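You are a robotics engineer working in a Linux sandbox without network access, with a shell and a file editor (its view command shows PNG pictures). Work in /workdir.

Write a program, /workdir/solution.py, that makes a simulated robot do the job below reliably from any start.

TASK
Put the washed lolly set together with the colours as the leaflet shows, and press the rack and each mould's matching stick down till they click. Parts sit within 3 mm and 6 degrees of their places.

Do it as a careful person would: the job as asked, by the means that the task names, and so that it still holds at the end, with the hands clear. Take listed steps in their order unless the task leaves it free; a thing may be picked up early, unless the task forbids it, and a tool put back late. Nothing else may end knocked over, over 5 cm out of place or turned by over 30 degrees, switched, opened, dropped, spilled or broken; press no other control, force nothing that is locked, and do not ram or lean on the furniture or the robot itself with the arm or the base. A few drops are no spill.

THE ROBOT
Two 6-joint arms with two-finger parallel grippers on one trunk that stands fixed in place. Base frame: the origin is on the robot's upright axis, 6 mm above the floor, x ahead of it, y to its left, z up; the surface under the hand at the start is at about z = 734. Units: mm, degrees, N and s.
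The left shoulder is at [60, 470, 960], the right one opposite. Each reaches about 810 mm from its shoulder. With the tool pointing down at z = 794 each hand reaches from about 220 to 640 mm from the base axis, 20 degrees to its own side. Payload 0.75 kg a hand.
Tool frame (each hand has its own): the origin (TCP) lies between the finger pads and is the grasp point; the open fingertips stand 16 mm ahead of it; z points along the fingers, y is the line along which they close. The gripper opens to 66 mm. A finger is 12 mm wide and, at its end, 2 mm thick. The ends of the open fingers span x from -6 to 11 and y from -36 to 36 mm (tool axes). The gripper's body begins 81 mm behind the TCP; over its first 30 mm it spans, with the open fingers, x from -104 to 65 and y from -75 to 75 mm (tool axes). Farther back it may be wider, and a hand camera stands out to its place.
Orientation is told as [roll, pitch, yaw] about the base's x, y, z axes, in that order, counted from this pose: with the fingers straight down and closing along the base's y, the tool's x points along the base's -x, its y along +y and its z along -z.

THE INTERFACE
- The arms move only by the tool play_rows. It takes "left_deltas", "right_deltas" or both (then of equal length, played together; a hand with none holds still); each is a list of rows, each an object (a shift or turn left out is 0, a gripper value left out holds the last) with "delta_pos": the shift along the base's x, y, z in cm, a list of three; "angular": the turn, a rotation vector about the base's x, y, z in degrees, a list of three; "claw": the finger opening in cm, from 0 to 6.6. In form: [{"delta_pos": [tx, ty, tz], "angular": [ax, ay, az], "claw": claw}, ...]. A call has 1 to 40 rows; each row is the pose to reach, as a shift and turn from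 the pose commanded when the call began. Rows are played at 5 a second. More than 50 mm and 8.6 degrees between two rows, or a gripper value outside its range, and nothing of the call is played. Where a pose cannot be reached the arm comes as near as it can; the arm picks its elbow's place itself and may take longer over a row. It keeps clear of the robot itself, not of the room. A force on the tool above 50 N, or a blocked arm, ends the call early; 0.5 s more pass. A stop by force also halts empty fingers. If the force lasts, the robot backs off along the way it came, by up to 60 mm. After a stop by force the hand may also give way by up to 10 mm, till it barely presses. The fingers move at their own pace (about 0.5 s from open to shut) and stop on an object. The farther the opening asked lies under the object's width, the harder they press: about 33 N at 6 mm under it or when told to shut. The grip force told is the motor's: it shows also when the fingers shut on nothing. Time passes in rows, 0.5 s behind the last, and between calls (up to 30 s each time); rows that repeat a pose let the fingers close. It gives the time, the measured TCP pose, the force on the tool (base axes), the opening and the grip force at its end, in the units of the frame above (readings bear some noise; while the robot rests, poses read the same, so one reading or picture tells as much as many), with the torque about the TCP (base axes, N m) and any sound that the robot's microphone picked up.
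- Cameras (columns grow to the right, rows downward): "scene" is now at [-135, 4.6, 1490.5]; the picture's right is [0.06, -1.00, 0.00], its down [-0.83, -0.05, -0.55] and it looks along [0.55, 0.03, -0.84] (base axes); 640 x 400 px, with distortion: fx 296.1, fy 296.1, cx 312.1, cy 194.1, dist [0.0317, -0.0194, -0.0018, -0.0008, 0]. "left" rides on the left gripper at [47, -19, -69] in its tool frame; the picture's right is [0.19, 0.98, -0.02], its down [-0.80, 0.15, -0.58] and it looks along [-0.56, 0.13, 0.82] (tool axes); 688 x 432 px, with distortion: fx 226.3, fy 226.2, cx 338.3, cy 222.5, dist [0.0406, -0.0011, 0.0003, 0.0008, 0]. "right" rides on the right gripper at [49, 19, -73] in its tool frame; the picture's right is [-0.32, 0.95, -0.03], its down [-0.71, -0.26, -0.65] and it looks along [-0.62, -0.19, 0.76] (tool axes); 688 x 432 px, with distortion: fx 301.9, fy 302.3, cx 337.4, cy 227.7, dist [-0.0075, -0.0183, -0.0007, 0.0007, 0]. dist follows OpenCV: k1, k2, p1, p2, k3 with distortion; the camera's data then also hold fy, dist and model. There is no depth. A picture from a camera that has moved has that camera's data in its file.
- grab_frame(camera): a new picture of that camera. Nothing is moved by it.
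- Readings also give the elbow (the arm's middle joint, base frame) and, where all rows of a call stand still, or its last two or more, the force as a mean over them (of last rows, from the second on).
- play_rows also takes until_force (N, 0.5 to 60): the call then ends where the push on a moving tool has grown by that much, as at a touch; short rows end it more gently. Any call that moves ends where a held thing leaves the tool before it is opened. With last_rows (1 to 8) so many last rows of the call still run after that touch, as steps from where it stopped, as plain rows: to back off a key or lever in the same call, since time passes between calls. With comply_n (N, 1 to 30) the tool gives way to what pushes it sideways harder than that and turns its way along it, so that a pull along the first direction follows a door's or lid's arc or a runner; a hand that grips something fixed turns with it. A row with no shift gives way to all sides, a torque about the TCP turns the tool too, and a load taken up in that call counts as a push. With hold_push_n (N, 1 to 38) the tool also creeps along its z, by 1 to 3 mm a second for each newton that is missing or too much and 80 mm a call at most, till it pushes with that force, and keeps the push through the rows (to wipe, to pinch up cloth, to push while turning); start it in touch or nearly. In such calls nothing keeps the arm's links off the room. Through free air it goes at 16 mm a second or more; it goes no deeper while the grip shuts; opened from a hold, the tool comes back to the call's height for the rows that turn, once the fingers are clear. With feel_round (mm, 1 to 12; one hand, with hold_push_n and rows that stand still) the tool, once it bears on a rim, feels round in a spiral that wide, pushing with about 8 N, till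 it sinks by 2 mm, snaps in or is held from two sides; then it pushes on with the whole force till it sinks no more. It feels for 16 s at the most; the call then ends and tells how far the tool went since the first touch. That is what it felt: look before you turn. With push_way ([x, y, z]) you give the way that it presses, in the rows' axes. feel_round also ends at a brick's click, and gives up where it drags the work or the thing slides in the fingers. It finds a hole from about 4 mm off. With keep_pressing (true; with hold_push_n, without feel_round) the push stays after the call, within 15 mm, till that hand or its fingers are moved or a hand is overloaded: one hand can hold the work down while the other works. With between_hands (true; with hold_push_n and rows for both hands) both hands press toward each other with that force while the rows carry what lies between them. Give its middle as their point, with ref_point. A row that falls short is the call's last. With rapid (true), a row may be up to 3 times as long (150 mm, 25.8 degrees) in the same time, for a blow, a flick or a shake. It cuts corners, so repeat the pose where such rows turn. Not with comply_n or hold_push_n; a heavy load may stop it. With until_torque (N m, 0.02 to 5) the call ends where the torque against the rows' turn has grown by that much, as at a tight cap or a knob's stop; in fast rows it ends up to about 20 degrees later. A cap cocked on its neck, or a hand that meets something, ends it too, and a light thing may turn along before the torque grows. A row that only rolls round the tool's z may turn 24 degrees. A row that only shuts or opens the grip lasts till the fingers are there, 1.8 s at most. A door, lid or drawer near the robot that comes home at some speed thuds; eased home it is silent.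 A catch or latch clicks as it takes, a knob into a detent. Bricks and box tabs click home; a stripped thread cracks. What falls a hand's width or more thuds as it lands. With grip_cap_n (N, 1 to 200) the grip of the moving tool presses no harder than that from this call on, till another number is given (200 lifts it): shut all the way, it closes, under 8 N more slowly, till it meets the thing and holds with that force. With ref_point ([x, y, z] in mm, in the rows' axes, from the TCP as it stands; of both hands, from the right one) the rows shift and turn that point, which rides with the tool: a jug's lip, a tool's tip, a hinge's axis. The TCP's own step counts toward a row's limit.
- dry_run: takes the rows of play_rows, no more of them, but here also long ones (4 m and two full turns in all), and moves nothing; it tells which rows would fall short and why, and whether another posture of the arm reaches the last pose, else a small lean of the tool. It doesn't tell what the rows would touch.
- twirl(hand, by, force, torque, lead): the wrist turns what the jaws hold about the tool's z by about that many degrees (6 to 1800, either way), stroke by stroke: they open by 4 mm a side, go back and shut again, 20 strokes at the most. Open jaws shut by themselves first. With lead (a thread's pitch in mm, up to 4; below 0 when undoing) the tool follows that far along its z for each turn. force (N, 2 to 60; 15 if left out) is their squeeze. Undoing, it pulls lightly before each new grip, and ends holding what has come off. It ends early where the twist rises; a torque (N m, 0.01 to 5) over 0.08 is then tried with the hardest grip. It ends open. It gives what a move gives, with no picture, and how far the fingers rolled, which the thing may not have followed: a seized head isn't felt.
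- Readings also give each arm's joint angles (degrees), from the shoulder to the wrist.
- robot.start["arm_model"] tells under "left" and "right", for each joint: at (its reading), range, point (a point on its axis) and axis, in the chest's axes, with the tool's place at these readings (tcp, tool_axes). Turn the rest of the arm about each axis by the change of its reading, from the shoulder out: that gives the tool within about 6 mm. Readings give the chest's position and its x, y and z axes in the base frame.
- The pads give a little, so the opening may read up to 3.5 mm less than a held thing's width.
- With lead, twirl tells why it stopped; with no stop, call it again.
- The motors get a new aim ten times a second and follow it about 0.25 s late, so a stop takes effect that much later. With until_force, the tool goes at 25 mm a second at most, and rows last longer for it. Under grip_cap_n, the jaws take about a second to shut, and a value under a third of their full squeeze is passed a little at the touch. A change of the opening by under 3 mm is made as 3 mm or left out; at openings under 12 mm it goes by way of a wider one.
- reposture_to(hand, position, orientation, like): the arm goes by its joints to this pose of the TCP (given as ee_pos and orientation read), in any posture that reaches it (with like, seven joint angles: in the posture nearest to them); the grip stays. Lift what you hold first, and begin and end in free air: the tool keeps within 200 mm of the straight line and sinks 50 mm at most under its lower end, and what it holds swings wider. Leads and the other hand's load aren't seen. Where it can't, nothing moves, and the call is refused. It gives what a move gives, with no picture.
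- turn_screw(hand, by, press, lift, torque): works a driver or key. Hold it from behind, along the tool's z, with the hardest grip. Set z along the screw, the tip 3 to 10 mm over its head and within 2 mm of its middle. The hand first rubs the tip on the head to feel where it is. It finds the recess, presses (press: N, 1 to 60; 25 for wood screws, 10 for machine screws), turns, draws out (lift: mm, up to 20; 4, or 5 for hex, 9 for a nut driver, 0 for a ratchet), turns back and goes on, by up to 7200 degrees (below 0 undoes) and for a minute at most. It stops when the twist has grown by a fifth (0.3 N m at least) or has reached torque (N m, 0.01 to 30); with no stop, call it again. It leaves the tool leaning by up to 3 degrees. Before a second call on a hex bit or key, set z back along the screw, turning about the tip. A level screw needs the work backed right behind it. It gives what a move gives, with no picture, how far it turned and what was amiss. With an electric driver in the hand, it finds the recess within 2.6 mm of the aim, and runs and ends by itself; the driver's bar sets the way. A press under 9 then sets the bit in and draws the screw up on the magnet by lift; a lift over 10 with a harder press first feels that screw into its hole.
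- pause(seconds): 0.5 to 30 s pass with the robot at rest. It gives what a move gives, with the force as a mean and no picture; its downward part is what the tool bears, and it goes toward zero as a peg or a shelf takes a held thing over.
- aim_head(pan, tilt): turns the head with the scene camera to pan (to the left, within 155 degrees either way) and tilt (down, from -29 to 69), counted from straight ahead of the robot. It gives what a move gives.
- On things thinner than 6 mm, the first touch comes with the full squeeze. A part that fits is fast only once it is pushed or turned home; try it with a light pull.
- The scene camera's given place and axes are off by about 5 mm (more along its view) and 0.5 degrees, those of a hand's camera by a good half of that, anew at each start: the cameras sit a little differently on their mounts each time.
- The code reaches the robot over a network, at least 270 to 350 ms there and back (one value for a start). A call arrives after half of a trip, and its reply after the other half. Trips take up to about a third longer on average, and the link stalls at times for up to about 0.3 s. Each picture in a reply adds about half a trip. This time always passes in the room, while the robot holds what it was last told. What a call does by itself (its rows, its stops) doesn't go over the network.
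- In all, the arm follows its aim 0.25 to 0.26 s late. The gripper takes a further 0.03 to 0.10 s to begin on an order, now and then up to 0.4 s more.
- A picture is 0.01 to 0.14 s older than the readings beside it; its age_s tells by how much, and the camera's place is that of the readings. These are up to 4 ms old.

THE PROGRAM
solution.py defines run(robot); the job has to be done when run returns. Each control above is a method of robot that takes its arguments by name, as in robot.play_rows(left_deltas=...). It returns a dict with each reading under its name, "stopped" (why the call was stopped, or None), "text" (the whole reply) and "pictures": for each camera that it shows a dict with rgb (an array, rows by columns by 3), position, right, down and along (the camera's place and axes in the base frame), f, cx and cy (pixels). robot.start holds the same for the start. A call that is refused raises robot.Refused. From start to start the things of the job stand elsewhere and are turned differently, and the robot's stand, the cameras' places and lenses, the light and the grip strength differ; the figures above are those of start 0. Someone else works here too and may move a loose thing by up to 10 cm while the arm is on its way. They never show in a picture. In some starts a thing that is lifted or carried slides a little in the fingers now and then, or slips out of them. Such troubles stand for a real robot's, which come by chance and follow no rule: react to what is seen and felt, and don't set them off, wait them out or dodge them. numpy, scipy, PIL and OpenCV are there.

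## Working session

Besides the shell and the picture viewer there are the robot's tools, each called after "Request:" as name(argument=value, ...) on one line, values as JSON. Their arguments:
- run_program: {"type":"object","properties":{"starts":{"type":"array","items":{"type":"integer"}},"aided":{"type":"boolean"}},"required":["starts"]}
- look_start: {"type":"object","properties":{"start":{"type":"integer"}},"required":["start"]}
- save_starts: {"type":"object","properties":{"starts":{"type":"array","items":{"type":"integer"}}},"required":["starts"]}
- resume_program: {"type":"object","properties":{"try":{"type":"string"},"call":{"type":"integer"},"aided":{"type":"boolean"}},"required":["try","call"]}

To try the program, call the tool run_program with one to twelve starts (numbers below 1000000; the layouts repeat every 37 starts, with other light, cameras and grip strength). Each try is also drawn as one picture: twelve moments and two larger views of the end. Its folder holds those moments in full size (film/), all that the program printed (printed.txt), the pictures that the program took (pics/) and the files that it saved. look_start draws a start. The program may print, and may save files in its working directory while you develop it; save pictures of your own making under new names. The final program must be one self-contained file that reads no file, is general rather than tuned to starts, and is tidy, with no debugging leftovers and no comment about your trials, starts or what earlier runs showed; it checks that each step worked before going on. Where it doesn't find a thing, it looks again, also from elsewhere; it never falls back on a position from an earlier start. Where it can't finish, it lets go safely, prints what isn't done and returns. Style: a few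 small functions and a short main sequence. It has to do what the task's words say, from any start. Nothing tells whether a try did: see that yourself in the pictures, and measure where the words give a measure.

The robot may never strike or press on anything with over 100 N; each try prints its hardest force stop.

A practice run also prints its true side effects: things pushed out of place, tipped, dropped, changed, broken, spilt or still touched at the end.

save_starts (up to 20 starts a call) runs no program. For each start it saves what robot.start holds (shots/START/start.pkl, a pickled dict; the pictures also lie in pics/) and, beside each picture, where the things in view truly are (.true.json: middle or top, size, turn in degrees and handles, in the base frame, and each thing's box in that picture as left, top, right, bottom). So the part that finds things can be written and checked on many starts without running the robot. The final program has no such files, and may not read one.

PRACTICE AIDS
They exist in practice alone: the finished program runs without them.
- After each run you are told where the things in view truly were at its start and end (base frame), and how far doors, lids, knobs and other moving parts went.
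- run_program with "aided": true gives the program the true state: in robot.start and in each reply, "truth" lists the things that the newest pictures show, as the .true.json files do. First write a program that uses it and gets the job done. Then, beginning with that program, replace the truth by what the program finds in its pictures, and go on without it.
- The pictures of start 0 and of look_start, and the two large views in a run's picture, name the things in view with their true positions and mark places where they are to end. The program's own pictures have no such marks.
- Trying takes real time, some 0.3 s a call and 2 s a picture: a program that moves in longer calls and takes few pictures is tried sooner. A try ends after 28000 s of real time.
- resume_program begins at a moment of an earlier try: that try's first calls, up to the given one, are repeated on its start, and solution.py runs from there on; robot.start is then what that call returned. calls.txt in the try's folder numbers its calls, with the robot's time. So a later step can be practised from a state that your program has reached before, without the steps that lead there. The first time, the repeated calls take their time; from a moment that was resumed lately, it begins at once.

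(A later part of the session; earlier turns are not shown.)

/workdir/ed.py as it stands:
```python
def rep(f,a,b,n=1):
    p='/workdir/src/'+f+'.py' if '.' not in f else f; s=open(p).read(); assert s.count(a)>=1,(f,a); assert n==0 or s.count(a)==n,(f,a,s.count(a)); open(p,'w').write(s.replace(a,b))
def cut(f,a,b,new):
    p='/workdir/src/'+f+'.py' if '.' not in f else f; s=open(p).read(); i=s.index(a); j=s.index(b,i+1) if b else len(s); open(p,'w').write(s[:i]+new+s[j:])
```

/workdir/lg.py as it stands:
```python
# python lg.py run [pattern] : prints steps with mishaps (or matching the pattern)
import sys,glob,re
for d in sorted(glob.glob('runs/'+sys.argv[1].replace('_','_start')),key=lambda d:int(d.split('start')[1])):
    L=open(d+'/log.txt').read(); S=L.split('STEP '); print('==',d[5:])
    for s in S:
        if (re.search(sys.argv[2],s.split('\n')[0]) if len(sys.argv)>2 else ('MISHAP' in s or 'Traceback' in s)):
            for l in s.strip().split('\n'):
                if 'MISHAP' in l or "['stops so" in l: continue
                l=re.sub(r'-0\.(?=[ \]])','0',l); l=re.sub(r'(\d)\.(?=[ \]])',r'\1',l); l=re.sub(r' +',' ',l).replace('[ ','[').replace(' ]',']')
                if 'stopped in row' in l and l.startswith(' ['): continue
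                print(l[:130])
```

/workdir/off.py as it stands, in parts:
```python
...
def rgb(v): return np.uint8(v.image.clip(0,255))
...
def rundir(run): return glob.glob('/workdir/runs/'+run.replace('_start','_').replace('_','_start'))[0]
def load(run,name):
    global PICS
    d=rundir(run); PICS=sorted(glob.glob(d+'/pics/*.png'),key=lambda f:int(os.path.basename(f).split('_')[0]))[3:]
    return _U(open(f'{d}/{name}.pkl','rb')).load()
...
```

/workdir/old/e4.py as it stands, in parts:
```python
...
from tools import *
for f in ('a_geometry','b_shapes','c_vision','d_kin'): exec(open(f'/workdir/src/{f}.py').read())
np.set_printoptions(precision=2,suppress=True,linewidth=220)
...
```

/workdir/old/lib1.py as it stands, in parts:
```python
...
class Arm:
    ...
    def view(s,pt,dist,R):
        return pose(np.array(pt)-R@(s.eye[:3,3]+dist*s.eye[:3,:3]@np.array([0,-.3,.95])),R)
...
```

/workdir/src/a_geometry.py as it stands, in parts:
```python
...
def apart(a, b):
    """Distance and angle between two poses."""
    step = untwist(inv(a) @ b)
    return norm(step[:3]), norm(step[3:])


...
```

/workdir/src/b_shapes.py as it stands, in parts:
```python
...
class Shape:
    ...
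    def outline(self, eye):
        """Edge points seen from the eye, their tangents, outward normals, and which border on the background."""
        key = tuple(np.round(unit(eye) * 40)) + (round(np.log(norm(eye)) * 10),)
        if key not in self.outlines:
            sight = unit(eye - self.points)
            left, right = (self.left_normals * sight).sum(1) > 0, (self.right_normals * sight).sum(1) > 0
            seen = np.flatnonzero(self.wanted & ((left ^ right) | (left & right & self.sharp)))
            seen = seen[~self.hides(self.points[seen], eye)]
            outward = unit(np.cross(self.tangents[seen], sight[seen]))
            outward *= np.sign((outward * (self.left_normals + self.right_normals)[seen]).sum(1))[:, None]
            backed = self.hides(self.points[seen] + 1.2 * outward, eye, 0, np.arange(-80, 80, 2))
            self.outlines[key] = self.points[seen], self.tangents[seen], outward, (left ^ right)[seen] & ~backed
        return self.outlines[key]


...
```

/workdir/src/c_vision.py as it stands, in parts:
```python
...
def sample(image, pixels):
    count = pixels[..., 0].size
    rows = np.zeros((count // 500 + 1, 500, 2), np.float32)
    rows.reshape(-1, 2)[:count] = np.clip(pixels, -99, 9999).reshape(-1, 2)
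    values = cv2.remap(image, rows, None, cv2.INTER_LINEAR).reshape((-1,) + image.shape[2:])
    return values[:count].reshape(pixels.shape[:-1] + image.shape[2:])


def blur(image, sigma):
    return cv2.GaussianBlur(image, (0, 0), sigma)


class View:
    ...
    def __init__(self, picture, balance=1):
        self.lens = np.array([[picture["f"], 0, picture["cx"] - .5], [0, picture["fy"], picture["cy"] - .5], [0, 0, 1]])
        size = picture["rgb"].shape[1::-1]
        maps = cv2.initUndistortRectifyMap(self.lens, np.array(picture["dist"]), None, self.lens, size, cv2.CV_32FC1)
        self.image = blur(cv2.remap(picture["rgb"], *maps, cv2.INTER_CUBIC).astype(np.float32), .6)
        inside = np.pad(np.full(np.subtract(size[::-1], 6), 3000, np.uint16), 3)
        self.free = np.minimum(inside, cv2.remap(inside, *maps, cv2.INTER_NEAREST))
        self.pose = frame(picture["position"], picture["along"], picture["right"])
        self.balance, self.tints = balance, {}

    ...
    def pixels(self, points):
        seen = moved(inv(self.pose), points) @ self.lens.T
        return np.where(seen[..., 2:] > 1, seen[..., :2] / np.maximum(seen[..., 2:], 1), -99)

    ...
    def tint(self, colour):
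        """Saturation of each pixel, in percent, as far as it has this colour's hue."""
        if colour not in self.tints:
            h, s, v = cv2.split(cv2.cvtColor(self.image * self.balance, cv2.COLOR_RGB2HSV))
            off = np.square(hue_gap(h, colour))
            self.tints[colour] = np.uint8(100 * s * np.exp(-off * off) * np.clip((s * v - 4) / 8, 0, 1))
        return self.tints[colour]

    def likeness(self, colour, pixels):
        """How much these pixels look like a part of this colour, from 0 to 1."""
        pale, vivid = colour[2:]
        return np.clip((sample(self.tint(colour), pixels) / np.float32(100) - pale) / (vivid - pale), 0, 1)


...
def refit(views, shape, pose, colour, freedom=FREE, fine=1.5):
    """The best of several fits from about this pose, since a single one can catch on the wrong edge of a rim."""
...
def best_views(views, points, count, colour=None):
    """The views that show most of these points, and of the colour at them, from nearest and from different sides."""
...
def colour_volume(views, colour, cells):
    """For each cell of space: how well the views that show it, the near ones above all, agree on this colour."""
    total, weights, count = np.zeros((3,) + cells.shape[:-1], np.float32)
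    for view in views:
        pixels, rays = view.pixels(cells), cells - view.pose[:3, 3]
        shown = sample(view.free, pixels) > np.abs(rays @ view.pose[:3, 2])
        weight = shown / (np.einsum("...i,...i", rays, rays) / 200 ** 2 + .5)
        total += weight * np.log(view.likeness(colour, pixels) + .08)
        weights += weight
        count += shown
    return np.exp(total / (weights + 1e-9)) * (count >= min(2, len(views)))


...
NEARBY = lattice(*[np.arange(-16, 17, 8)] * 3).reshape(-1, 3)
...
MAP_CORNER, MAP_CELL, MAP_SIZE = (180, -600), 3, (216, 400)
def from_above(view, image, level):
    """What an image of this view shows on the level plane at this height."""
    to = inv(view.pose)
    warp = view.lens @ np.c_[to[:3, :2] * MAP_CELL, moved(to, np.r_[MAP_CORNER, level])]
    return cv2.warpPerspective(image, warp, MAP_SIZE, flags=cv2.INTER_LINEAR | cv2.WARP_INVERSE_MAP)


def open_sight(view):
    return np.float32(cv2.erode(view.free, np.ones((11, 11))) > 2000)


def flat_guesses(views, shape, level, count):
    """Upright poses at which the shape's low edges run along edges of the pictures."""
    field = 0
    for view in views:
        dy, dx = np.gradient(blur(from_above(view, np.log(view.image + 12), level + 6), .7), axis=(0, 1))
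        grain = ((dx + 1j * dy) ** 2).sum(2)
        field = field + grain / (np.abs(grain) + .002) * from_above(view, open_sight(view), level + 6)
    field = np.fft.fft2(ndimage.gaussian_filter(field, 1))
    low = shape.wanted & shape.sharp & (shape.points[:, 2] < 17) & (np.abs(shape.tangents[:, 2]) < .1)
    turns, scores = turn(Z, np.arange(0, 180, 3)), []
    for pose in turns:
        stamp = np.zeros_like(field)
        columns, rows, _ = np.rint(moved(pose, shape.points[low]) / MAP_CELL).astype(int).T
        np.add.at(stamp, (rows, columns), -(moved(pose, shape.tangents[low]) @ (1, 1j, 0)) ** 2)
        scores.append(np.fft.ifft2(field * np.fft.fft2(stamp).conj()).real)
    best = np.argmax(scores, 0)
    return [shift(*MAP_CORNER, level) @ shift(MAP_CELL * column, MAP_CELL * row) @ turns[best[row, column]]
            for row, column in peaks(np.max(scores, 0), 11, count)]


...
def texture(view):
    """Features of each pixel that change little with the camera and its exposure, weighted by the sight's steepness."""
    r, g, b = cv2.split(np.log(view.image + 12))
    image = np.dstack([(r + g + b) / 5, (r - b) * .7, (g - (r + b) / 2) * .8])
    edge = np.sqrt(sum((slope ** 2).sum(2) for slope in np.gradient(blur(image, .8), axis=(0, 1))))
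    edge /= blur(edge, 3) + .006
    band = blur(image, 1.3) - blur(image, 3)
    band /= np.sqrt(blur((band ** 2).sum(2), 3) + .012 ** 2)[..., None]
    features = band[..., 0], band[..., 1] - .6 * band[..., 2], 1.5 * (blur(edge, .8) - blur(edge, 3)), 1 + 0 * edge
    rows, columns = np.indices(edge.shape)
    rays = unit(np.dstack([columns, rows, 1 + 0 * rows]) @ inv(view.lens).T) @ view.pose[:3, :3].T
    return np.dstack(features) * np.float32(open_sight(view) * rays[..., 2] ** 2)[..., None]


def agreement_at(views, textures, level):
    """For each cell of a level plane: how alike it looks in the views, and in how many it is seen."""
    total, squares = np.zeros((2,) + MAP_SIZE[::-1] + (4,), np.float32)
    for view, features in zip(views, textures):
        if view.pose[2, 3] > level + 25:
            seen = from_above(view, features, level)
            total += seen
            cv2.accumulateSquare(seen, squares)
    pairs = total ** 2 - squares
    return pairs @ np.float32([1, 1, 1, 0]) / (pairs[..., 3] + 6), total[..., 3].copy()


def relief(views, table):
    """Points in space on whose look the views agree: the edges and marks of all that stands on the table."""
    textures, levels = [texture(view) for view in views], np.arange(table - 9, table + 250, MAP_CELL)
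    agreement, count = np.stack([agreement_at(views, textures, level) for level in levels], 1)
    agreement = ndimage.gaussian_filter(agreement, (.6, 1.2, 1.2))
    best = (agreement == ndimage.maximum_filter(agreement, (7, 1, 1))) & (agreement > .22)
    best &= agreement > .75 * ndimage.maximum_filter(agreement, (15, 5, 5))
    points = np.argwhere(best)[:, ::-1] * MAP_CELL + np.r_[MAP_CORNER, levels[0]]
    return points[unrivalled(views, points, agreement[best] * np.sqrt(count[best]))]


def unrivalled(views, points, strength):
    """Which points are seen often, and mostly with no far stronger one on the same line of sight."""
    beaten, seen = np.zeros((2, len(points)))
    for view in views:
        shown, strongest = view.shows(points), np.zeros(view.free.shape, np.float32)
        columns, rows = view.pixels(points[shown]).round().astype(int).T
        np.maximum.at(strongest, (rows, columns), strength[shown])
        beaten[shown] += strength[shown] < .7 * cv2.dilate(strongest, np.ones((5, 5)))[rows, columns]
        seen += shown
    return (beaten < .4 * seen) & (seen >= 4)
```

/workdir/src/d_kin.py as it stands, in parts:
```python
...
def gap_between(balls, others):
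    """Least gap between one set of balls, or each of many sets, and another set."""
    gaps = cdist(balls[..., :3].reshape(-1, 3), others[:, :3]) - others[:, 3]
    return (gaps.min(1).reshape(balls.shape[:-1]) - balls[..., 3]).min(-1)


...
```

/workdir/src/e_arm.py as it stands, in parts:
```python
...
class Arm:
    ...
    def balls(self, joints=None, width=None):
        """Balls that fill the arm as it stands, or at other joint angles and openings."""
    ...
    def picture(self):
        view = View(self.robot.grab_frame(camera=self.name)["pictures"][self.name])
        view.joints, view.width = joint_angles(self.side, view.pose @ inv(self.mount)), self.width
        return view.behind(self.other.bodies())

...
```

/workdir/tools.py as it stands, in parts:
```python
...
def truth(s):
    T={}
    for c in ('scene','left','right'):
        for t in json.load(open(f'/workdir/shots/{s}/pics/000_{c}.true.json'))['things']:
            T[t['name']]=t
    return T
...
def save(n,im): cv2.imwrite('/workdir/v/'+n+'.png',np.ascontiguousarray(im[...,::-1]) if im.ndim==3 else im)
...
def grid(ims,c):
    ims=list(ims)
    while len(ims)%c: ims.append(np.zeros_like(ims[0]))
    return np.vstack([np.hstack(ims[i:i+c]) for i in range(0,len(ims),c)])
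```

```bash
cd /workdir; cat tools.py sv.py mp.py t7.py; ls; df -h /workdir
```

```text
import json,pickle,numpy as np,cv2
def truth(s):
    T={}
    for c in ('scene','left','right'):
        for t in json.load(open(f'/workdir/shots/{s}/pics/000_{c}.true.json'))['things']:
            T[t['name']]=t
    return T
def start(s): return pickle.load(open(f'/workdir/shots/{s}/start.pkl','rb'))
def save(n,im): cv2.imwrite('/workdir/v/'+n+'.png',np.ascontiguousarray(im[...,::-1]) if im.ndim==3 else im)
def up(im,k): return cv2.resize(im,None,fx=k,fy=k,interpolation=cv2.INTER_CUBIC)
def grid(ims,c):
    ims=list(ims)
    while len(ims)%c: ims.append(np.zeros_like(ims[0]))
    return np.vstack([np.hstack(ims[i:i+c]) for i in range(0,len(ims),c)])
# python sv.py run name...   shows the fits of see*.pkl
from off import *
run=sys.argv[1]; ims=[]; size=int(os.environ.get('S',330))
for n in sys.argv[2:]:
    for f in sorted(glob.glob(rundir(run)+f'/see{n}*.pkl') if not n.isdigit() else glob.glob(rundir(run)+f'/see{n}[a-z]*.pkl')):
        d=load(run,os.path.basename(f)[:-4])
        for v in d['views']: ims.append(label(draw(v,d['shape'],d[os.environ.get('P','pose')],size,int(os.environ.get('PAD',60))),os.path.basename(f)[3:-4]+' '+os.path.basename(v.file)))
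save('a',grid(ims,min(len(ims),1330//size)))
# python mp.py run name [run name..] : map of the bench from above
from off import *
def chart(b,k=1.):
    im=np.full((int(650*k),int(1100*k),3),40,'u1'); to=lambda p:np.int32(np.c_[550-p[:,1],830-p[:,0]]*k)
    c=b.clutter.data; c=c[np.argsort(c[:,2])]; col=cv2.applyColorMap(np.uint8((c[:,2:]-b.table).clip(0,255)),cv2.COLORMAP_JET)[:,0,::-1]
    for p,q in zip(to(c),col): cv2.circle(im,tuple(p),2,tuple(map(int,q)),-1)
    for p in to(b.block): cv2.circle(im,tuple(p),0,(160,120,60))
    for part in b.found():
        q=(220,220,220) if not part.colour else tuple(int(x) for x in cv2.cvtColor(np.float32([[[part.colour[0]%360,.6,255]]]),cv2.COLOR_HSV2RGB)[0,0])
        for p in to(part.points()): cv2.circle(im,tuple(p),0,q)
    for a in b.arms:
        B=a.balls()
        for p,r in zip(to(B),B[:,3]): cv2.circle(im,tuple(p),int(r*k),(120,120,120),1)
    return im
if __name__=='__main__':
    A=sys.argv[1:]; ims=[label(chart(load(r,n)['bench'],.6),r+' '+n) for r,n in zip(A[::2],A[1::2])]; save('a',grid(ims,2))
# offline planner check: python t7.py run...
from off import *
def first(run): return load(run,min((os.path.basename(f)[:-4] for f in glob.glob(rundir(run)+'/at*.pkl')),key=lambda n:int(n[2:])))['bench']
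def fresh(b):
    K={'rack':rack_kind(b.scale),'mould':mould_kind(b.scale),'stick':stick_kind(b.scale)}
    for p in b.parts[1:]: p.kind=K[p.kind.name]
    b.mould,b.stick=K['mould'],K['stick']; return b
if __name__=='__main__':
  for run in sys.argv[1:]:
    b=fresh(first(run)); t=time.time()
    if not hasattr(b,'block'):
        sh=Shape(BLOCK,b.scale,0); V=load(run,'look')['views']; b.block=moved(find_flat(V,sh,b.table+25*b.scale)[0],sh.points); map_clutter(b,V)
    def show(p):
        if p.pose is None: return p.name[0]+'?'
        c,a,i=cheapest(b,lambda a:picking_costs(b,a,p)+onward_costs(b,a,p)); return f"{p.name[0]}{a.name[0].upper()}{c:.0f}{'g'*int(p.kind.gives[i])}"
    o=[run]+['ON:'+p.name for p in b.found([b.stand,b.rack]) if min(area_of(x.points())(p.points()).min() for x in (b.stand,b.rack))<-2]+[show(b.rack)]
    b.rack.placed=True; b.rack.pose=nearest_turn(b.rack.homes()[0],WORKPLACE); b.update(b.rack,b.rack.pose)
    for row in (b.moulds[:3],b.moulds[3:],b.sticks[:3],b.sticks[3:]):
        pl=plan_drag(b)
        if pl:
            o.append(f"[{pl[0][-1,0,3]:.0f},{pl[0][-1,1,3]:.0f} {' '.join(p.name for p in pl[1])}]")
            for p in pl[1]: p.pose=resting_places(b,p)[0]; o.append(str(p.pose[:2,3].round()))
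            b.update(b.rack,pl[0][-1]@b.rack.seat)
        row=list(row)
        while row:
            row.sort(key=lambda p:np.inf if p.pose is None else min(picking_costs(b,a,p).min() for a in b.arms)); p=row.pop(0); o.append(show(p)); p.placed=True; p.pose=p.homes()[0]
        o.append('|')
    print(' '.join(o),round(time.time()-t),flush=True)
R0.pkl
R1.pkl
a.txt
b.sh
b.txt
dev.py
ed.py
lg.py
mp.py
off.py
old
pics
plot.py
runs
shots
solution.py
src
start0
sv.py
t1.py
t10.py
t2.py
t3.py
t4.py
t5.py
t6.py
t7.py
t8.py
t9.py
tools.py
v
Filesystem      Size  Used Avail Use% Mounted on
/dev/vda        252G  5.3G   76G   7% /
```

```bash
cd /workdir && for s in 2 21 27 36; do python lg.py 024_$s; done
```

```text
== 024_start2
seat_stick orange stick 327 734.1
 pick orange stick right 16.0 6 [-0.1 0.5 -0.9 487.8 -86.6 824.8]
 see orange stick 1 0.81 [-0.7 0 0 0 0 -0.3] 329
 see orange stick 1 0.81 [-0.3 0.1 0 0 0 -0.2] 331
 shut right orange stick 9.9 11.1 0 [-0.6 -1.1 -0.9 0.4 -0.2 -0.1] 336 754.5
 see rack 2 0.95 [-0.6 0.5 0 0 0 0] 342
 see orange stick 2 0.8 [0.4 -0.3 -0.7 -0.9 -1.1 -0.7] 342
the right arm is too short
the orange stick can't be put down as it is held
 meet 24.5 1839 [-0.6 -0.3 0.7]
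 see orange stick 2 0.92 [-0.6 0.2 0.4 0.3 0.4 0.3] 350
 see orange stick 3 0.9 [0.1 0 -0.1 0.1 0 0] 352
 shut left orange stick 5.9 7.1 0 [0.3 -0.9 -0.2 -0.1 0.2 0.2] 354 795.3
 meet 12.8 12 [0.2 -0.6 0.7]
 see orange stick 2 0.89 [-0.4 -0.6 0.8 0.1 0 0.7] 362
 see orange stick 3 0.9 [0 0 0 0 0 -0.3] 364
 shut right orange stick 9.9 11.1 0 [0.5 -0.4 0 0.1 0.1 0.2] 366 830.3
 see rack 2 0.93 [0.3 -0.1 0 0 0 0] 374
 see orange stick 2 0.94 [-0.5 0.1 -0.7 -0.1 0.5 0.8] 374
 down [-0.9 0.4 4.5 -0.2 0.4 0] [1.5 3.5 4.6]
 [385 t875.3] None ['heard: snap']
 pressed True [0.1 0.1 0.2 -0.3 -0.1 0.1] [-10.7 -15.8 2.1]
 see rack 2 0.95 [-0.5 0.1 0 0 0 0] 390
 see orange stick 2 1.0 [0.2 -0.2 0.7 -0.1 -0.1 -0.2] 390
SEATED orange stick [0.2 -0.2 0.7 -0.1 -0.1 -0.2] 390 880.8
seat_stick green stick 501 1138.0
 search green stick 3 0.0 [349.5 240.3 765.3] [0.7 0.7 -0.4] 508
 search green stick 4 0.77 [278.1 221.5 764.2] [0.6 0.8 -0.3] 516
 pick green stick left inf 0 [0.8 -0.3 0.6 284.4 239.2 753.3]
the green stick is out of the hands' reach
 search green stick 3 0.79 [277.9 220.8 764] [0.6 0.7 -0.4] 524
 pick green stick left 23.0 707 [-0.2 0 -1 260 196.1 786.2]
 see green stick 1 0.96 [-0.1 0 0 0 -0.2 -0.1] 526
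 see green stick 1 0.98 [-0.1 0.1 -0.2 0 -0.1 0] 528
 shut left green stick 5.9 7.1 0 [0.1 0.6 -0.2 0.1 -0.1 -0.1] 530 1214.3
 meet 9.5 1151 [0 -0.8 0.6]
 see green stick 2 0.78 [-0.6 -0.1 0.3 -2.6 1.6 4.1] 535
 see green stick 3 0.84 [0.1 0.2 -0.3 2.1 -0.5 0.3] 537
 shut right green stick 9.9 11.1 0 [-0.4 -0.1 -1.1 -0.3 0.1 0.3] 540 1238.4
 see rack 2 0.93 [-0.1 0.7 0 0 0 -0.2] 547
 see green stick 2 0.7 [0.9 -0.4 1.3 -1.8 -0.4 3] 547
 down [-0.8 -0.1 3.4 0.1 0.1 0.1] [3.4 5.3 6.6]
 [557 t1280.7] None ['heard: snap']
 pressed True [-1 0.4 1.7 -0.1 0.1 0.2] [-3.2 -4.4 4.4]
 see rack 2 0.98 [0.1 0.3 0 0 0 -0.1] 562
 see green stick 2 0.87 [1.3 -0.1 0.9 0 0 -0.1] 562
SEATED green stick [1.3 -0.1 0.9 0 0 -0.1] 562 1285.9
The lolly set is put together.
== 024_start21
seat_stick purple stick 349 754.0
 pick purple stick left inf 0 [-0.8 0.5 0.1 660.3 -58.7 763.1]
the purple stick is out of the hands' reach
 search purple stick 3 0.93 [668.5 -38.9 758.2] [-0.6 -0.7 0.3] 358
 pick purple stick left inf 0 [-0.8 0.5 0 660.6 -58.5 763.6]
the purple stick is out of the hands' reach
 search purple stick 3 0.92 [668.8 -38.6 758] [-0.7 -0.7 0.3] 366
 pick purple stick left inf 0 [-0.8 0.5 0 660.9 -58.3 763.4]
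the purple stick is out of the hands' reach
 search purple stick 3 0.91 [668.8 -38.7 758] [-0.6 -0.7 0.3] 374
 pick purple stick left inf 0 [-0.8 0.5 0 660.9 -58.4 763.4]
the purple stick is out of the hands' reach
seat_stick green stick 401 869.2
 pick green stick right 17.8 848 [0.1 0.5 -0.9 472.5 -38.5 777.5]
 see green stick 1 0.74 [0 0.1 0.2 0 0.1 0] 404
 see green stick 1 0.62 [0 0 -0.1 0 0.1 0] 406
 shut right green stick 6.4 7.7 0 [0.4 1.2 -0.2 -0.3 -0.2 0] 409 892.9
 meet 8.0 1183 [0.1 0.8 0.6]
 see green stick 2 0.77 [0.2 0.4 0.3 -0.6 -0.1 0.8] 414
 see green stick 3 0.76 [0.1 0 0 0.2 0.1 0.1] 416
 shut left green stick 10.4 11.9 0 [0.6 0 -0.5 -0.1 0.2 0.1] 418 913.8
the right arm finds no free way
 see rack 2 0.95 [0.1 0.1 0 0 0 -0.1] 428
 see green stick 2 0.86 [0.5 0.2 -0.5 0.2 -0.7 -0.4] 428
 down [-0.2 -0.2 2.4 0 -0.2 0.1] [1 -1.9 9.9]
 [438 t951.3] None ['heard: snap']
 pressed True [0.5 -0.2 0.1 0 0 0] [-4.5 5.1 6.5]
 see rack 2 0.96 [0 -0.2 0 0 0 0] 443
 see green stick 2 0.96 [-0.6 0.2 0.7 0.1 -0.1 0.1] 443
SEATED green stick [-0.6 0.2 0.7 0.1 -0.1 0.1] 443 956.0
== 024_start27
seat_stick blue stick 336 736.1
 search blue stick 3 0.86 [467.5 -473.6 762.9] [0.9 -0.1 -0.4] 342
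 pick blue stick right 18.1 990 [0.1 0.7 -0.7 437.7 -476.9 780.2]
the right arm finds no free way
 pick blue stick right 19.2 1779 [0.1 -0.2 -1 443.1 -469.8 782.8]
 see blue stick 1 0.85 [0.2 0 0.1 0 0.3 -0.1] 347
 see blue stick 1 0.85 [0.1 -0.1 -0.1 0 0 0] 349
 shut right blue stick 6.5 7.8 0 [0.9 1.1 -0.8 0 0.3 -0.1] 351 769.7
 meet 8.2 1199 [0.1 0.8 0.6]
 see blue stick 2 0.98 [0.5 1.4 0.8 -1.4 0.6 -5.2] 356
 see blue stick 3 0.93 [0.1 -0.1 0.3 0.5 -0.1 -0.9] 358
 shut left blue stick 10.9 12.2 0 [0 -0.4 -0.2 0 -0.1 0.3] 360 791.4
 see rack 2 0.93 [0.1 -0.1 0 0 0 -0.1] 366
 see blue stick 2 0.66 [0 0.1 0 0 0.2 -0.3] 366
 down [-0.7 -0.7 1.8 -0.1 0.2 -0.1] [-1 0 3.8]
 [377 t822.4] None ['heard: snap']
 pressed True [-0.7 -0.5 0.7 -0.1 0.2 -0.1] [1 0.3 5.4]
 see rack 2 0.94 [0 0 0 0 0 0] 382
 see blue stick 2 0.68 [-1.7 -0.4 -0.2 -0.1 0 -0.4] 382
SEATED blue stick [-1.7 -0.4 -0.2 -0.1 0 -0.4] 382 827.1
seat_stick yellow stick 511 1099.8
 search yellow stick 3 0.89 [312.1 -327.4 762.9] [-0.7 -0.6 -0.4] 517
 pick yellow stick right 20.0 975 [0.2 -0.7 -0.7 326.9 -310.4 776]
 see yellow stick 1 0.97 [-0.2 0 -0.1 0 0 0] 519
 see yellow stick 1 0.98 [0.3 0 -0.1 0 -0.1 0] 521
 shut right yellow stick 6.8 7.9 0 [-0.1 0 -0.3 0.1 0.2 0] 523 1125.0
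 meet 8.2 10 [0.2 0.9 0.4]
 see yellow stick 2 0.86 [-0.8 0.6 -0.2 -0.6 -0.1 -4] 529
 see yellow stick 3 0.88 [0.1 -0.1 0.1 0 0 0.1] 531
 shut left yellow stick 10.9 12.2 0 [-0.9 0.4 -0.3 -0.4 -0.3 -0.4] 533 1155.8
the right arm finds no free way
 see rack 2 0.99 [0.3 0.2 0 0 0 -0.1] 543
 see yellow stick 2 0.94 [-0.4 -0.2 -0.1 0 0.5 0.8] 543
 down [-0.3 -0.2 1.6 0 0 -0.2] [3.1 -3.9 3.7]
 [548 t1184.4] None ['heard: snap']
 pressed True [0.1 0.4 0.7 0.1 0 0] [0.9 -0.4 5.1]
 see rack 2 0.99 [0 -0.2 0 0 0 0] 553
 see yellow stick 2 0.92 [0.1 0.2 1.7 0 0 -0.5] 553
SEATED yellow stick [0.1 0.2 1.7 0 0 -0.5] 553 1189.0
The lolly set is put together.
== 024_start36
seat_stick purple stick 368 736.3
 search purple stick 3 0.84 [511.5 -343.2 749.4] [0 0 1] 374
 pick purple stick right 14.9 12 [0 -0.5 -0.9 511 -337.2 771.6]
 see purple stick 1 0.93 [-0.6 0.4 0 0 0 0.1] 376
 see purple stick 1 0.97 [-0.2 0.2 0 0 0 -1] 378
 shut right purple stick 9.9 11.1 0 [0.1 -0.2 -0.8 0.3 0 0.3] 380 765.7
 see rack 2 0.94 [-0.6 -0.6 0 0 0 0] 387
 see purple stick 2 0.85 [-3 -0.3 -4.7 -0.5 4.8 0.3] 387
the right arm is too short
the purple stick can't be put down as it is held
 meet 24.7 565 [0.5 -0.9 0.1]
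 see purple stick 2 0.91 [0.4 0.7 0 1.3 -0.6 1.2] 396
 see purple stick 3 0.91 [0.1 -0.2 -0.3 0.4 0.3 -0.7] 398
 shut left purple stick 6.0 7.1 0 [0.4 0.5 -0.2 -0.1 0.3 0.2] 400 810.2
 meet 13.3 13 [0.7 -0.7 0.1]
 see purple stick 2 0.97 [0.1 -0.2 -0.7 0.6 0.4 -3.3] 406
 see purple stick 3 0.97 [-0.1 0 -0.1 -0.1 -0.2 -0.3] 408
 shut right purple stick 9.9 11.1 0 [-0.9 -0.6 0 0 -0.3 -0.3] 410 824.1
 see rack 2 0.95 [-0.1 -0.3 0 0 0 0] 417
 see purple stick 2 0.85 [-0.7 -0.2 -3.6 -0.5 -0.4 0.2] 417
 [422 t850.6] None ['heard: snap']
 down [0.8 -0.5 0.4 -0.2 -0.6 -0.1] [-0.9 -2.5 4.8]
 pressed True [0.8 -0.5 0.4 -0.2 -0.6 -0.1] [-0.9 -2.5 4.8]
 see rack 2 0.92 [0.5 0.2 0 0 0 -0.1] 426
 see purple stick 2 0.97 [0.8 -0.8 0.5 0.1 -0.2 0.1] 426
SEATED purple stick [0.8 -0.8 0.5 0.1 -0.2 0.1] 426 854.5
```

```bash
cd /workdir && python - <<'E'
from tools import *
T=truth(0); print(list(T)); 
for k,v in T.items():
    if 'block' in k or 'dry' in k: print(v)
for s in range(37):
    T=truth(s)
    for k,v in T.items():
        if 'block' in k or 'dry' in k: print(s,{a:b for a,b in v.items() if a not in('name','box')})
E
tail -4 runs/024_start21/log.txt; python lg.py 024_21 'purple stick' | tail -22
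```

```text
['lolly stand', 'yellow lolly mould', 'green lolly mould', 'red lolly mould', 'purple lolly mould', 'orange lolly mould', 'blue lolly mould', 'lolly rack', 'yellow lolly stick', 'green lolly stick', 'red lolly stick', 'purple lolly stick', 'orange lolly stick', 'blue lolly stick', 'pump collar', 'pump barrel']
1 {'centre': [461.0, -190.0, 757.0], 'size': [123.0, 214.0, 32.0], 'yaw': -90.0, 'tilt': 0, 'foot_top_z': [741.0, 773.0]}
2 {'centre': [484.0, -56.0, 762.0], 'size': [107.0, 185.0, 28.0], 'yaw': -83.0, 'tilt': 0, 'foot_top_z': [748.0, 776.0]}
3 {'centre': [490.0, -234.0, 756.0], 'size': [116.0, 202.0, 30.0], 'yaw': -80.0, 'tilt': 0, 'foot_top_z': [740.0, 771.0]}
4 {'centre': [444.0, -267.0, 755.0], 'size': [109.0, 189.0, 28.0], 'yaw': -99.0, 'tilt': 180, 'foot_top_z': [741.0, 770.0]}
6 {'centre': [407.0, -244.0, 754.0], 'size': [123.0, 213.0, 32.0], 'yaw': -103.0, 'tilt': 0, 'foot_top_z': [738.0, 770.0]}
7 {'centre': [401.0, -326.0, 762.0], 'size': [112.0, 195.0, 29.0], 'yaw': -99.0, 'tilt': 0, 'foot_top_z': [747.0, 776.0]}
10 {'centre': [504.0, -196.0, 747.0], 'size': [122.0, 213.0, 32.0], 'yaw': -84.0, 'tilt': 0, 'foot_top_z': [731.0, 762.0]}
11 {'centre': [438.0, -249.0, 745.0], 'size': [113.0, 196.0, 29.0], 'yaw': -102.0, 'tilt': 0, 'foot_top_z': [730.0, 760.0]}
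13 {'centre': [425.0, -194.0, 799.0], 'size': [122.0, 212.0, 32.0], 'yaw': 81.0, 'tilt': 90, 'foot_top_z': [738.0, 860.0]}
14 {'centre': [493.0, -280.0, 750.0], 'size': [116.0, 202.0, 30.0], 'yaw': -99.0, 'tilt': 0, 'foot_top_z': [735.0, 765.0]}
16 {'centre': [422.0, -273.0, 745.0], 'size': [113.0, 196.0, 29.0], 'yaw': -104.0, 'tilt': 0, 'foot_top_z': [730.0, 760.0]}
17 {'centre': [477.0, -209.0, 757.0], 'size': [112.0, 194.0, 29.0], 'yaw': -86.0, 'tilt': 0, 'foot_top_z': [742.0, 771.0]}
18 {'centre': [437.0, -200.0, 764.0], 'size': [118.0, 205.0, 31.0], 'yaw': -101.0, 'tilt': 0, 'foot_top_z': [748.0, 779.0]}
19 {'centre': [424.0, -201.0, 747.0], 'size': [107.0, 186.0, 28.0], 'yaw': -99.0, 'tilt': 0, 'foot_top_z': [733.0, 761.0]}
20 {'centre': [475.0, -192.0, 754.0], 'size': [108.0, 188.0, 28.0], 'yaw': -80.0, 'tilt': 0, 'foot_top_z': [740.0, 768.0]}
21 {'centre': [486.0, -134.0, 757.0], 'size': [114.0, 199.0, 30.0], 'yaw': -84.0, 'tilt': 0, 'foot_top_z': [742.0, 772.0]}
23 {'centre': [507.0, -280.0, 760.0], 'size': [122.0, 212.0, 32.0], 'yaw': -79.0, 'tilt': 0, 'foot_top_z': [744.0, 775.0]}
25 {'centre': [445.0, -245.0, 746.0], 'size': [107.0, 185.0, 28.0], 'yaw': -86.0, 'tilt': 0, 'foot_top_z': [732.0, 760.0]}
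26 {'centre': [405.0, -233.0, 803.0], 'size': [115.0, 200.0, 30.0], 'yaw': -103.0, 'tilt': 90, 'foot_top_z': [745.0, 860.0]}
27 {'centre': [436.0, -383.0, 760.0], 'size': [117.0, 203.0, 30.0], 'yaw': -96.0, 'tilt': 180, 'foot_top_z': [745.0, 775.0]}
28 {'centre': [400.0, -280.0, 761.0], 'size': [111.0, 193.0, 29.0], 'yaw': -107.0, 'tilt': 0, 'foot_top_z': [747.0, 776.0]}
29 {'centre': [466.0, -196.0, 748.0], 'size': [120.0, 208.0, 31.0], 'yaw': -84.0, 'tilt': 0, 'foot_top_z': [733.0, 764.0]}
30 {'centre': [405.0, -200.0, 747.0], 'size': [110.0, 191.0, 29.0], 'yaw': -98.0, 'tilt': 0, 'foot_top_z': [733.0, 761.0]}
33 {'centre': [436.0, -188.0, 745.0], 'size': [109.0, 189.0, 28.0], 'yaw': -98.0, 'tilt': 0, 'foot_top_z': [731.0, 759.0]}
34 {'centre': [418.0, -324.0, 744.0], 'size': [107.0, 186.0, 28.0], 'yaw': -103.0, 'tilt': 0, 'foot_top_z': [730.0, 758.0]}
35 {'centre': [430.0, -228.0, 760.0], 'size': [124.0, 215.0, 32.0], 'yaw': -104.0, 'tilt': 0, 'foot_top_z': [744.0, 776.0]}
36 {'centre': [439.0, -213.0, 758.0], 'size': [107.0, 186.0, 28.0], 'yaw': -100.0, 'tilt': 0, 'foot_top_z': [745.0, 772.0]}
  see rack 2 0.95 [-0.1  0.1  0.   0.  -0.   0.1] 552
  see purple stick 2 0.92 [ 1.5 -0.9  1.2  0.1  0.  -0.8] 552
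SEATED purple stick [ 1.5 -0.9  1.2  0.1  0.  -0.8] 552 1196.4
The lolly set is put together.
 search purple stick 3 0.9 [668.7 -38.6 758] [-0.7 -0.7 0.3] 502
 pick purple stick right 60.1 1861 [0.5 0.5 -0.7 653.9 -52.4 772.4]
 see purple stick 1 0.95 [0.2 0 0.1 0 0.9 -0.2] 504
 see purple stick 1 0.89 [-0.3 -0.1 -0.2 0 0.2 0] 506
 shut right purple stick 21.6 23.8 0 [1.2 1.2 -0.4 -0.4 0.2 -0.1] 509 1114.1
 meet 22.8 72 [-0.5 -0.7 0.6]
 see purple stick 2 0.68 [0.7 0.3 0.8 -0.1 -1.7 -0.2] 514
 see purple stick 3 0.72 [-0.2 0.1 2.2 0.4 5.1 -0.3] 516
 shut left purple stick 6.4 7.7 0 [-0.9 1.4 -0.4 -0.1 0.1 -0.1] 518 1133.3
 meet 10.8 13 [-0.5 -0.7 0.6]
 see purple stick 2 0.78 [0.8 0.4 0.4 -0.8 0.6 -1.2] 524
 see purple stick 3 0.84 [0.2 0.1 -0.8 -0.2 -2.1 -0.4] 526
 shut right purple stick 10.4 11.9 0 [-1 0.2 -0.1 -0.3 -0.1 0] 528 1150.6
 see rack 2 0.96 [0 -0.6 0 0 0 -0.1] 535
 see purple stick 2 0.8 [-0.6 0 -2 -0.3 -3.9 0.6] 535
 down [-0.9 0.5 4.6 0.1 0.4 -0.1] [-5.4 -9.6 9.4]
 [547 t1190.8] None ['heard: snap']
 pressed True [-0.5 0 0.8 0.1 0.1 0.1] [-7.1 -10.6 6.6]
 see rack 2 0.95 [-0.1 0.1 0 0 0 0.1] 552
 see purple stick 2 0.92 [1.5 -0.9 1.2 0.1 0 -0.8] 552
SEATED purple stick [1.5 -0.9 1.2 0.1 0 -0.8] 552 1196.4
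The lolly set is put together.
```

```bash
cd /workdir && python - <<'E'
from off import *
d=load('024_13','look'); V=d['views']
c=np.array([425,-194,799.])
vs=best_views(V,c+4*NEARBY,3)
ims=[rgb(v) for v in vs]
s=cv2.imread('shots/26/pics/000_scene.png')[...,::-1]
ims.append(cv2.resize(s[60:260,180:500],(688,432),interpolation=cv2.INTER_CUBIC))
save('a',grid(ims,2))
print([k for k in truth(13)])
E
```

```text
['lolly stand', 'yellow lolly mould', 'green lolly mould', 'red lolly mould', 'purple lolly mould', 'orange lolly mould', 'blue lolly mould', 'lolly rack', 'yellow lolly stick', 'green lolly stick', 'red lolly stick', 'purple lolly stick', 'orange lolly stick', 'blue lolly stick', 'stick block', 'pump collar']
```

View /workdir/v/a.png

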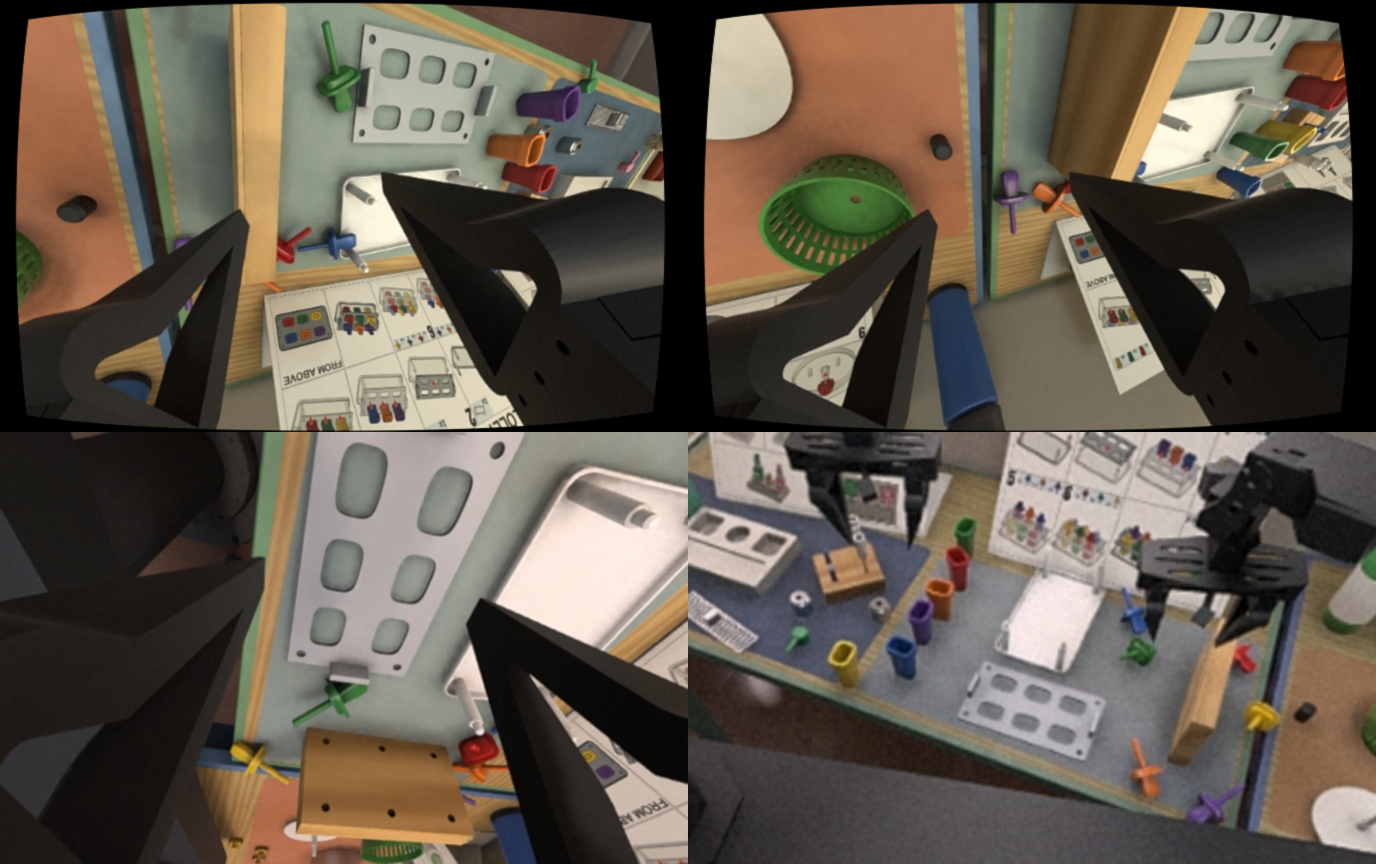

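```bash
cd /workdir && cp -r src old/src_v2
cat > t12.py <<'E'
# refit all see*.pkl of some runs, compare with the recorded result
from off import *
R=[]
for run in sys.argv[1:]:
    for f in sorted(glob.glob(rundir(run)+'/see*.pkl'))[::2]:
        d=load(run,os.path.basename(f)[:-4])
        if 'freedom' not in d: continue
        p,m=refit(d['views'],d['shape'],d['start'],d['colour'],d['freedom']); R.append((*apart(p,d['pose']),m))
R=np.array(R); print(len(R),np.percentile(R,[10,50,90,98,100],axis=0))
E
OMP_NUM_THREADS=1 python t12.py 024_2 024_21
python - <<'E'
from ed import *
rep('b_shapes','''        if key not in self.outlines:
''','''        if key not in self.outlines:
            if len(self.outlines) > 150:
                self.outlines.clear()
''')
rep('c_vision','''    return values[:count].reshape(pixels.shape[:-1] + image.shape[2:])''','''    return np.float32(values[:count]).reshape(pixels.shape[:-1] + image.shape[2:])''')
rep('c_vision','''blur(cv2.remap(picture["rgb"], *maps, cv2.INTER_CUBIC).astype(np.float32), .6)''','''blur(cv2.remap(picture["rgb"], *maps, cv2.INTER_CUBIC), .6)''')
rep('c_vision','''            h, s, v = cv2.split(cv2.cvtColor(self.image * self.balance, cv2.COLOR_RGB2HSV))
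''','''            self.tints.clear()
            h, s, v = cv2.split(cv2.cvtColor(np.float32(self.image) * self.balance, cv2.COLOR_RGB2HSV))
''')
rep('c_vision','/ np.float32(100) - pale','/ 100 - pale')
rep('c_vision','np.log(view.image + 12)','np.log(np.float32(view.image) + 12)',2)
rep('c_vision','scores.append(np.fft.ifft2(field * np.fft.fft2(stamp).conj()).real)','scores.append(np.float32(np.fft.ifft2(field * np.fft.fft2(stamp).conj()).real))')
rep('c_vision','''    total, weights, count = np.zeros((3,) + cells.shape[:-1], np.float32)
''','''    if len(cells) > 8:
        return np.concatenate([colour_volume(views, colour, half) for half in np.array_split(cells, 2)])
    total, weights, count = np.zeros((3,) + cells.shape[:-1], np.float32)
''')
rep('c_vision','''    return np.dstack(features) * np.float32(open_sight(view) * rays[..., 2] ** 2)[..., None]''','''    return np.int8(np.rint(np.dstack(features).clip(-3, 3) * (40 * open_sight(view) * rays[..., 2] ** 2)[..., None]))''')
rep('c_vision','seen = from_above(view, features, level)','seen = from_above(view, np.float32(features), level) / 40')
rep('c_vision','/ (pairs[..., 3] + 6), total[..., 3].copy()','/ (pairs[..., 3] + 6), np.uint8(total[..., 3] * 5)')
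cut('c_vision','    textures, levels = [texture(view)','def unrivalled','''    textures, levels = [texture(view) for view in views], np.arange(table - 9, table + 250, MAP_CELL)
    agreement, count = (np.zeros((len(levels), *MAP_SIZE[::-1]), kind) for kind in (np.float32, np.uint8))
    for i, level in enumerate(levels):
        agreement[i], count[i] = agreement_at(views, textures, level)
    del textures
    agreement = np.uint8(100 * ndimage.gaussian_filter(agreement, (.6, 1.2, 1.2), output=agreement).clip(0, 2.5))
    best = (agreement == ndimage.maximum_filter(agreement, (7, 1, 1))) & (agreement >= 22)
    best &= agreement > np.float16(.75) * ndimage.maximum_filter(agreement, (15, 5, 5))
    points = np.argwhere(best)[:, ::-1] * MAP_CELL + np.r_[MAP_CORNER, levels[0]]
    return points[unrivalled(views, points, agreement[best] * np.sqrt(count[best]))]


''')
cut('d_kin','    gaps = cdist(balls','\n\n\n# ----','''    centres = np.array_split(balls[..., :3].reshape(-1, 3), balls.size // 20000 + 1)
    gaps = np.concatenate([(cdist(some, others[:, :3]) - others[:, 3]).min(1) for some in centres])
    return (gaps.reshape(balls.shape[:-1]) - balls[..., 3]).min(-1)''')
E
OMP_NUM_THREADS=1 python t12.py 024_2 024_21 & OMP_NUM_THREADS=1 python t11.py 024_1; wait
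```

```text
100 [[0.   0.   0.81]
 [0.   0.   0.94]
 [0.01 0.04 0.99]
 [0.04 0.08 1.  ]
 [0.28 0.51 1.  ]]
import rss 92 peak 92 0
load 40 rss 169 peak 169 1
find_flat rss 195 peak 255 3
stick_kind rss 196 peak 196 3
100 [[0.   0.   0.82]
 [0.01 0.01 0.95]
 [0.03 0.07 0.98]
 [0.06 0.16 1.  ]
 [0.12 0.25 1.  ]]
other [('mould', 101, 0.4), ('mould', 102, 0.36)]
find_parts rss 221 peak 221 73
[('stand', 0.86), ('rack', 1.0), ('red mould', 0.9), ('orange mould', 0.92), ('yellow mould', 0.95), ('green mould', 0.84), ('blue mould', 0.86), ('purple mould', 0.86), ('red stick', 0.81), ('orange stick', 0.89), ('yellow stick', 0.89), ('green stick', 0.63), ('blue stick', 0.6), ('purple stick', 0.72)]
find_flat rss 235 peak 294 73
block [ 460.7  -189.26  767.56] 0.9088913282107574
map_clutter rss 254 peak 311 81
leaflet Counter({('purple', 'yellow', 'red', 'orange', 'blue', 'green'): 15})
read_leaflet rss 255 peak 255 83
done rss 255 peak 255 83
pick rss 255 peak 255 84
meet rss 255 peak 255 84
drag rss 256 peak 256 87
aside rss 256 peak 256 88
```

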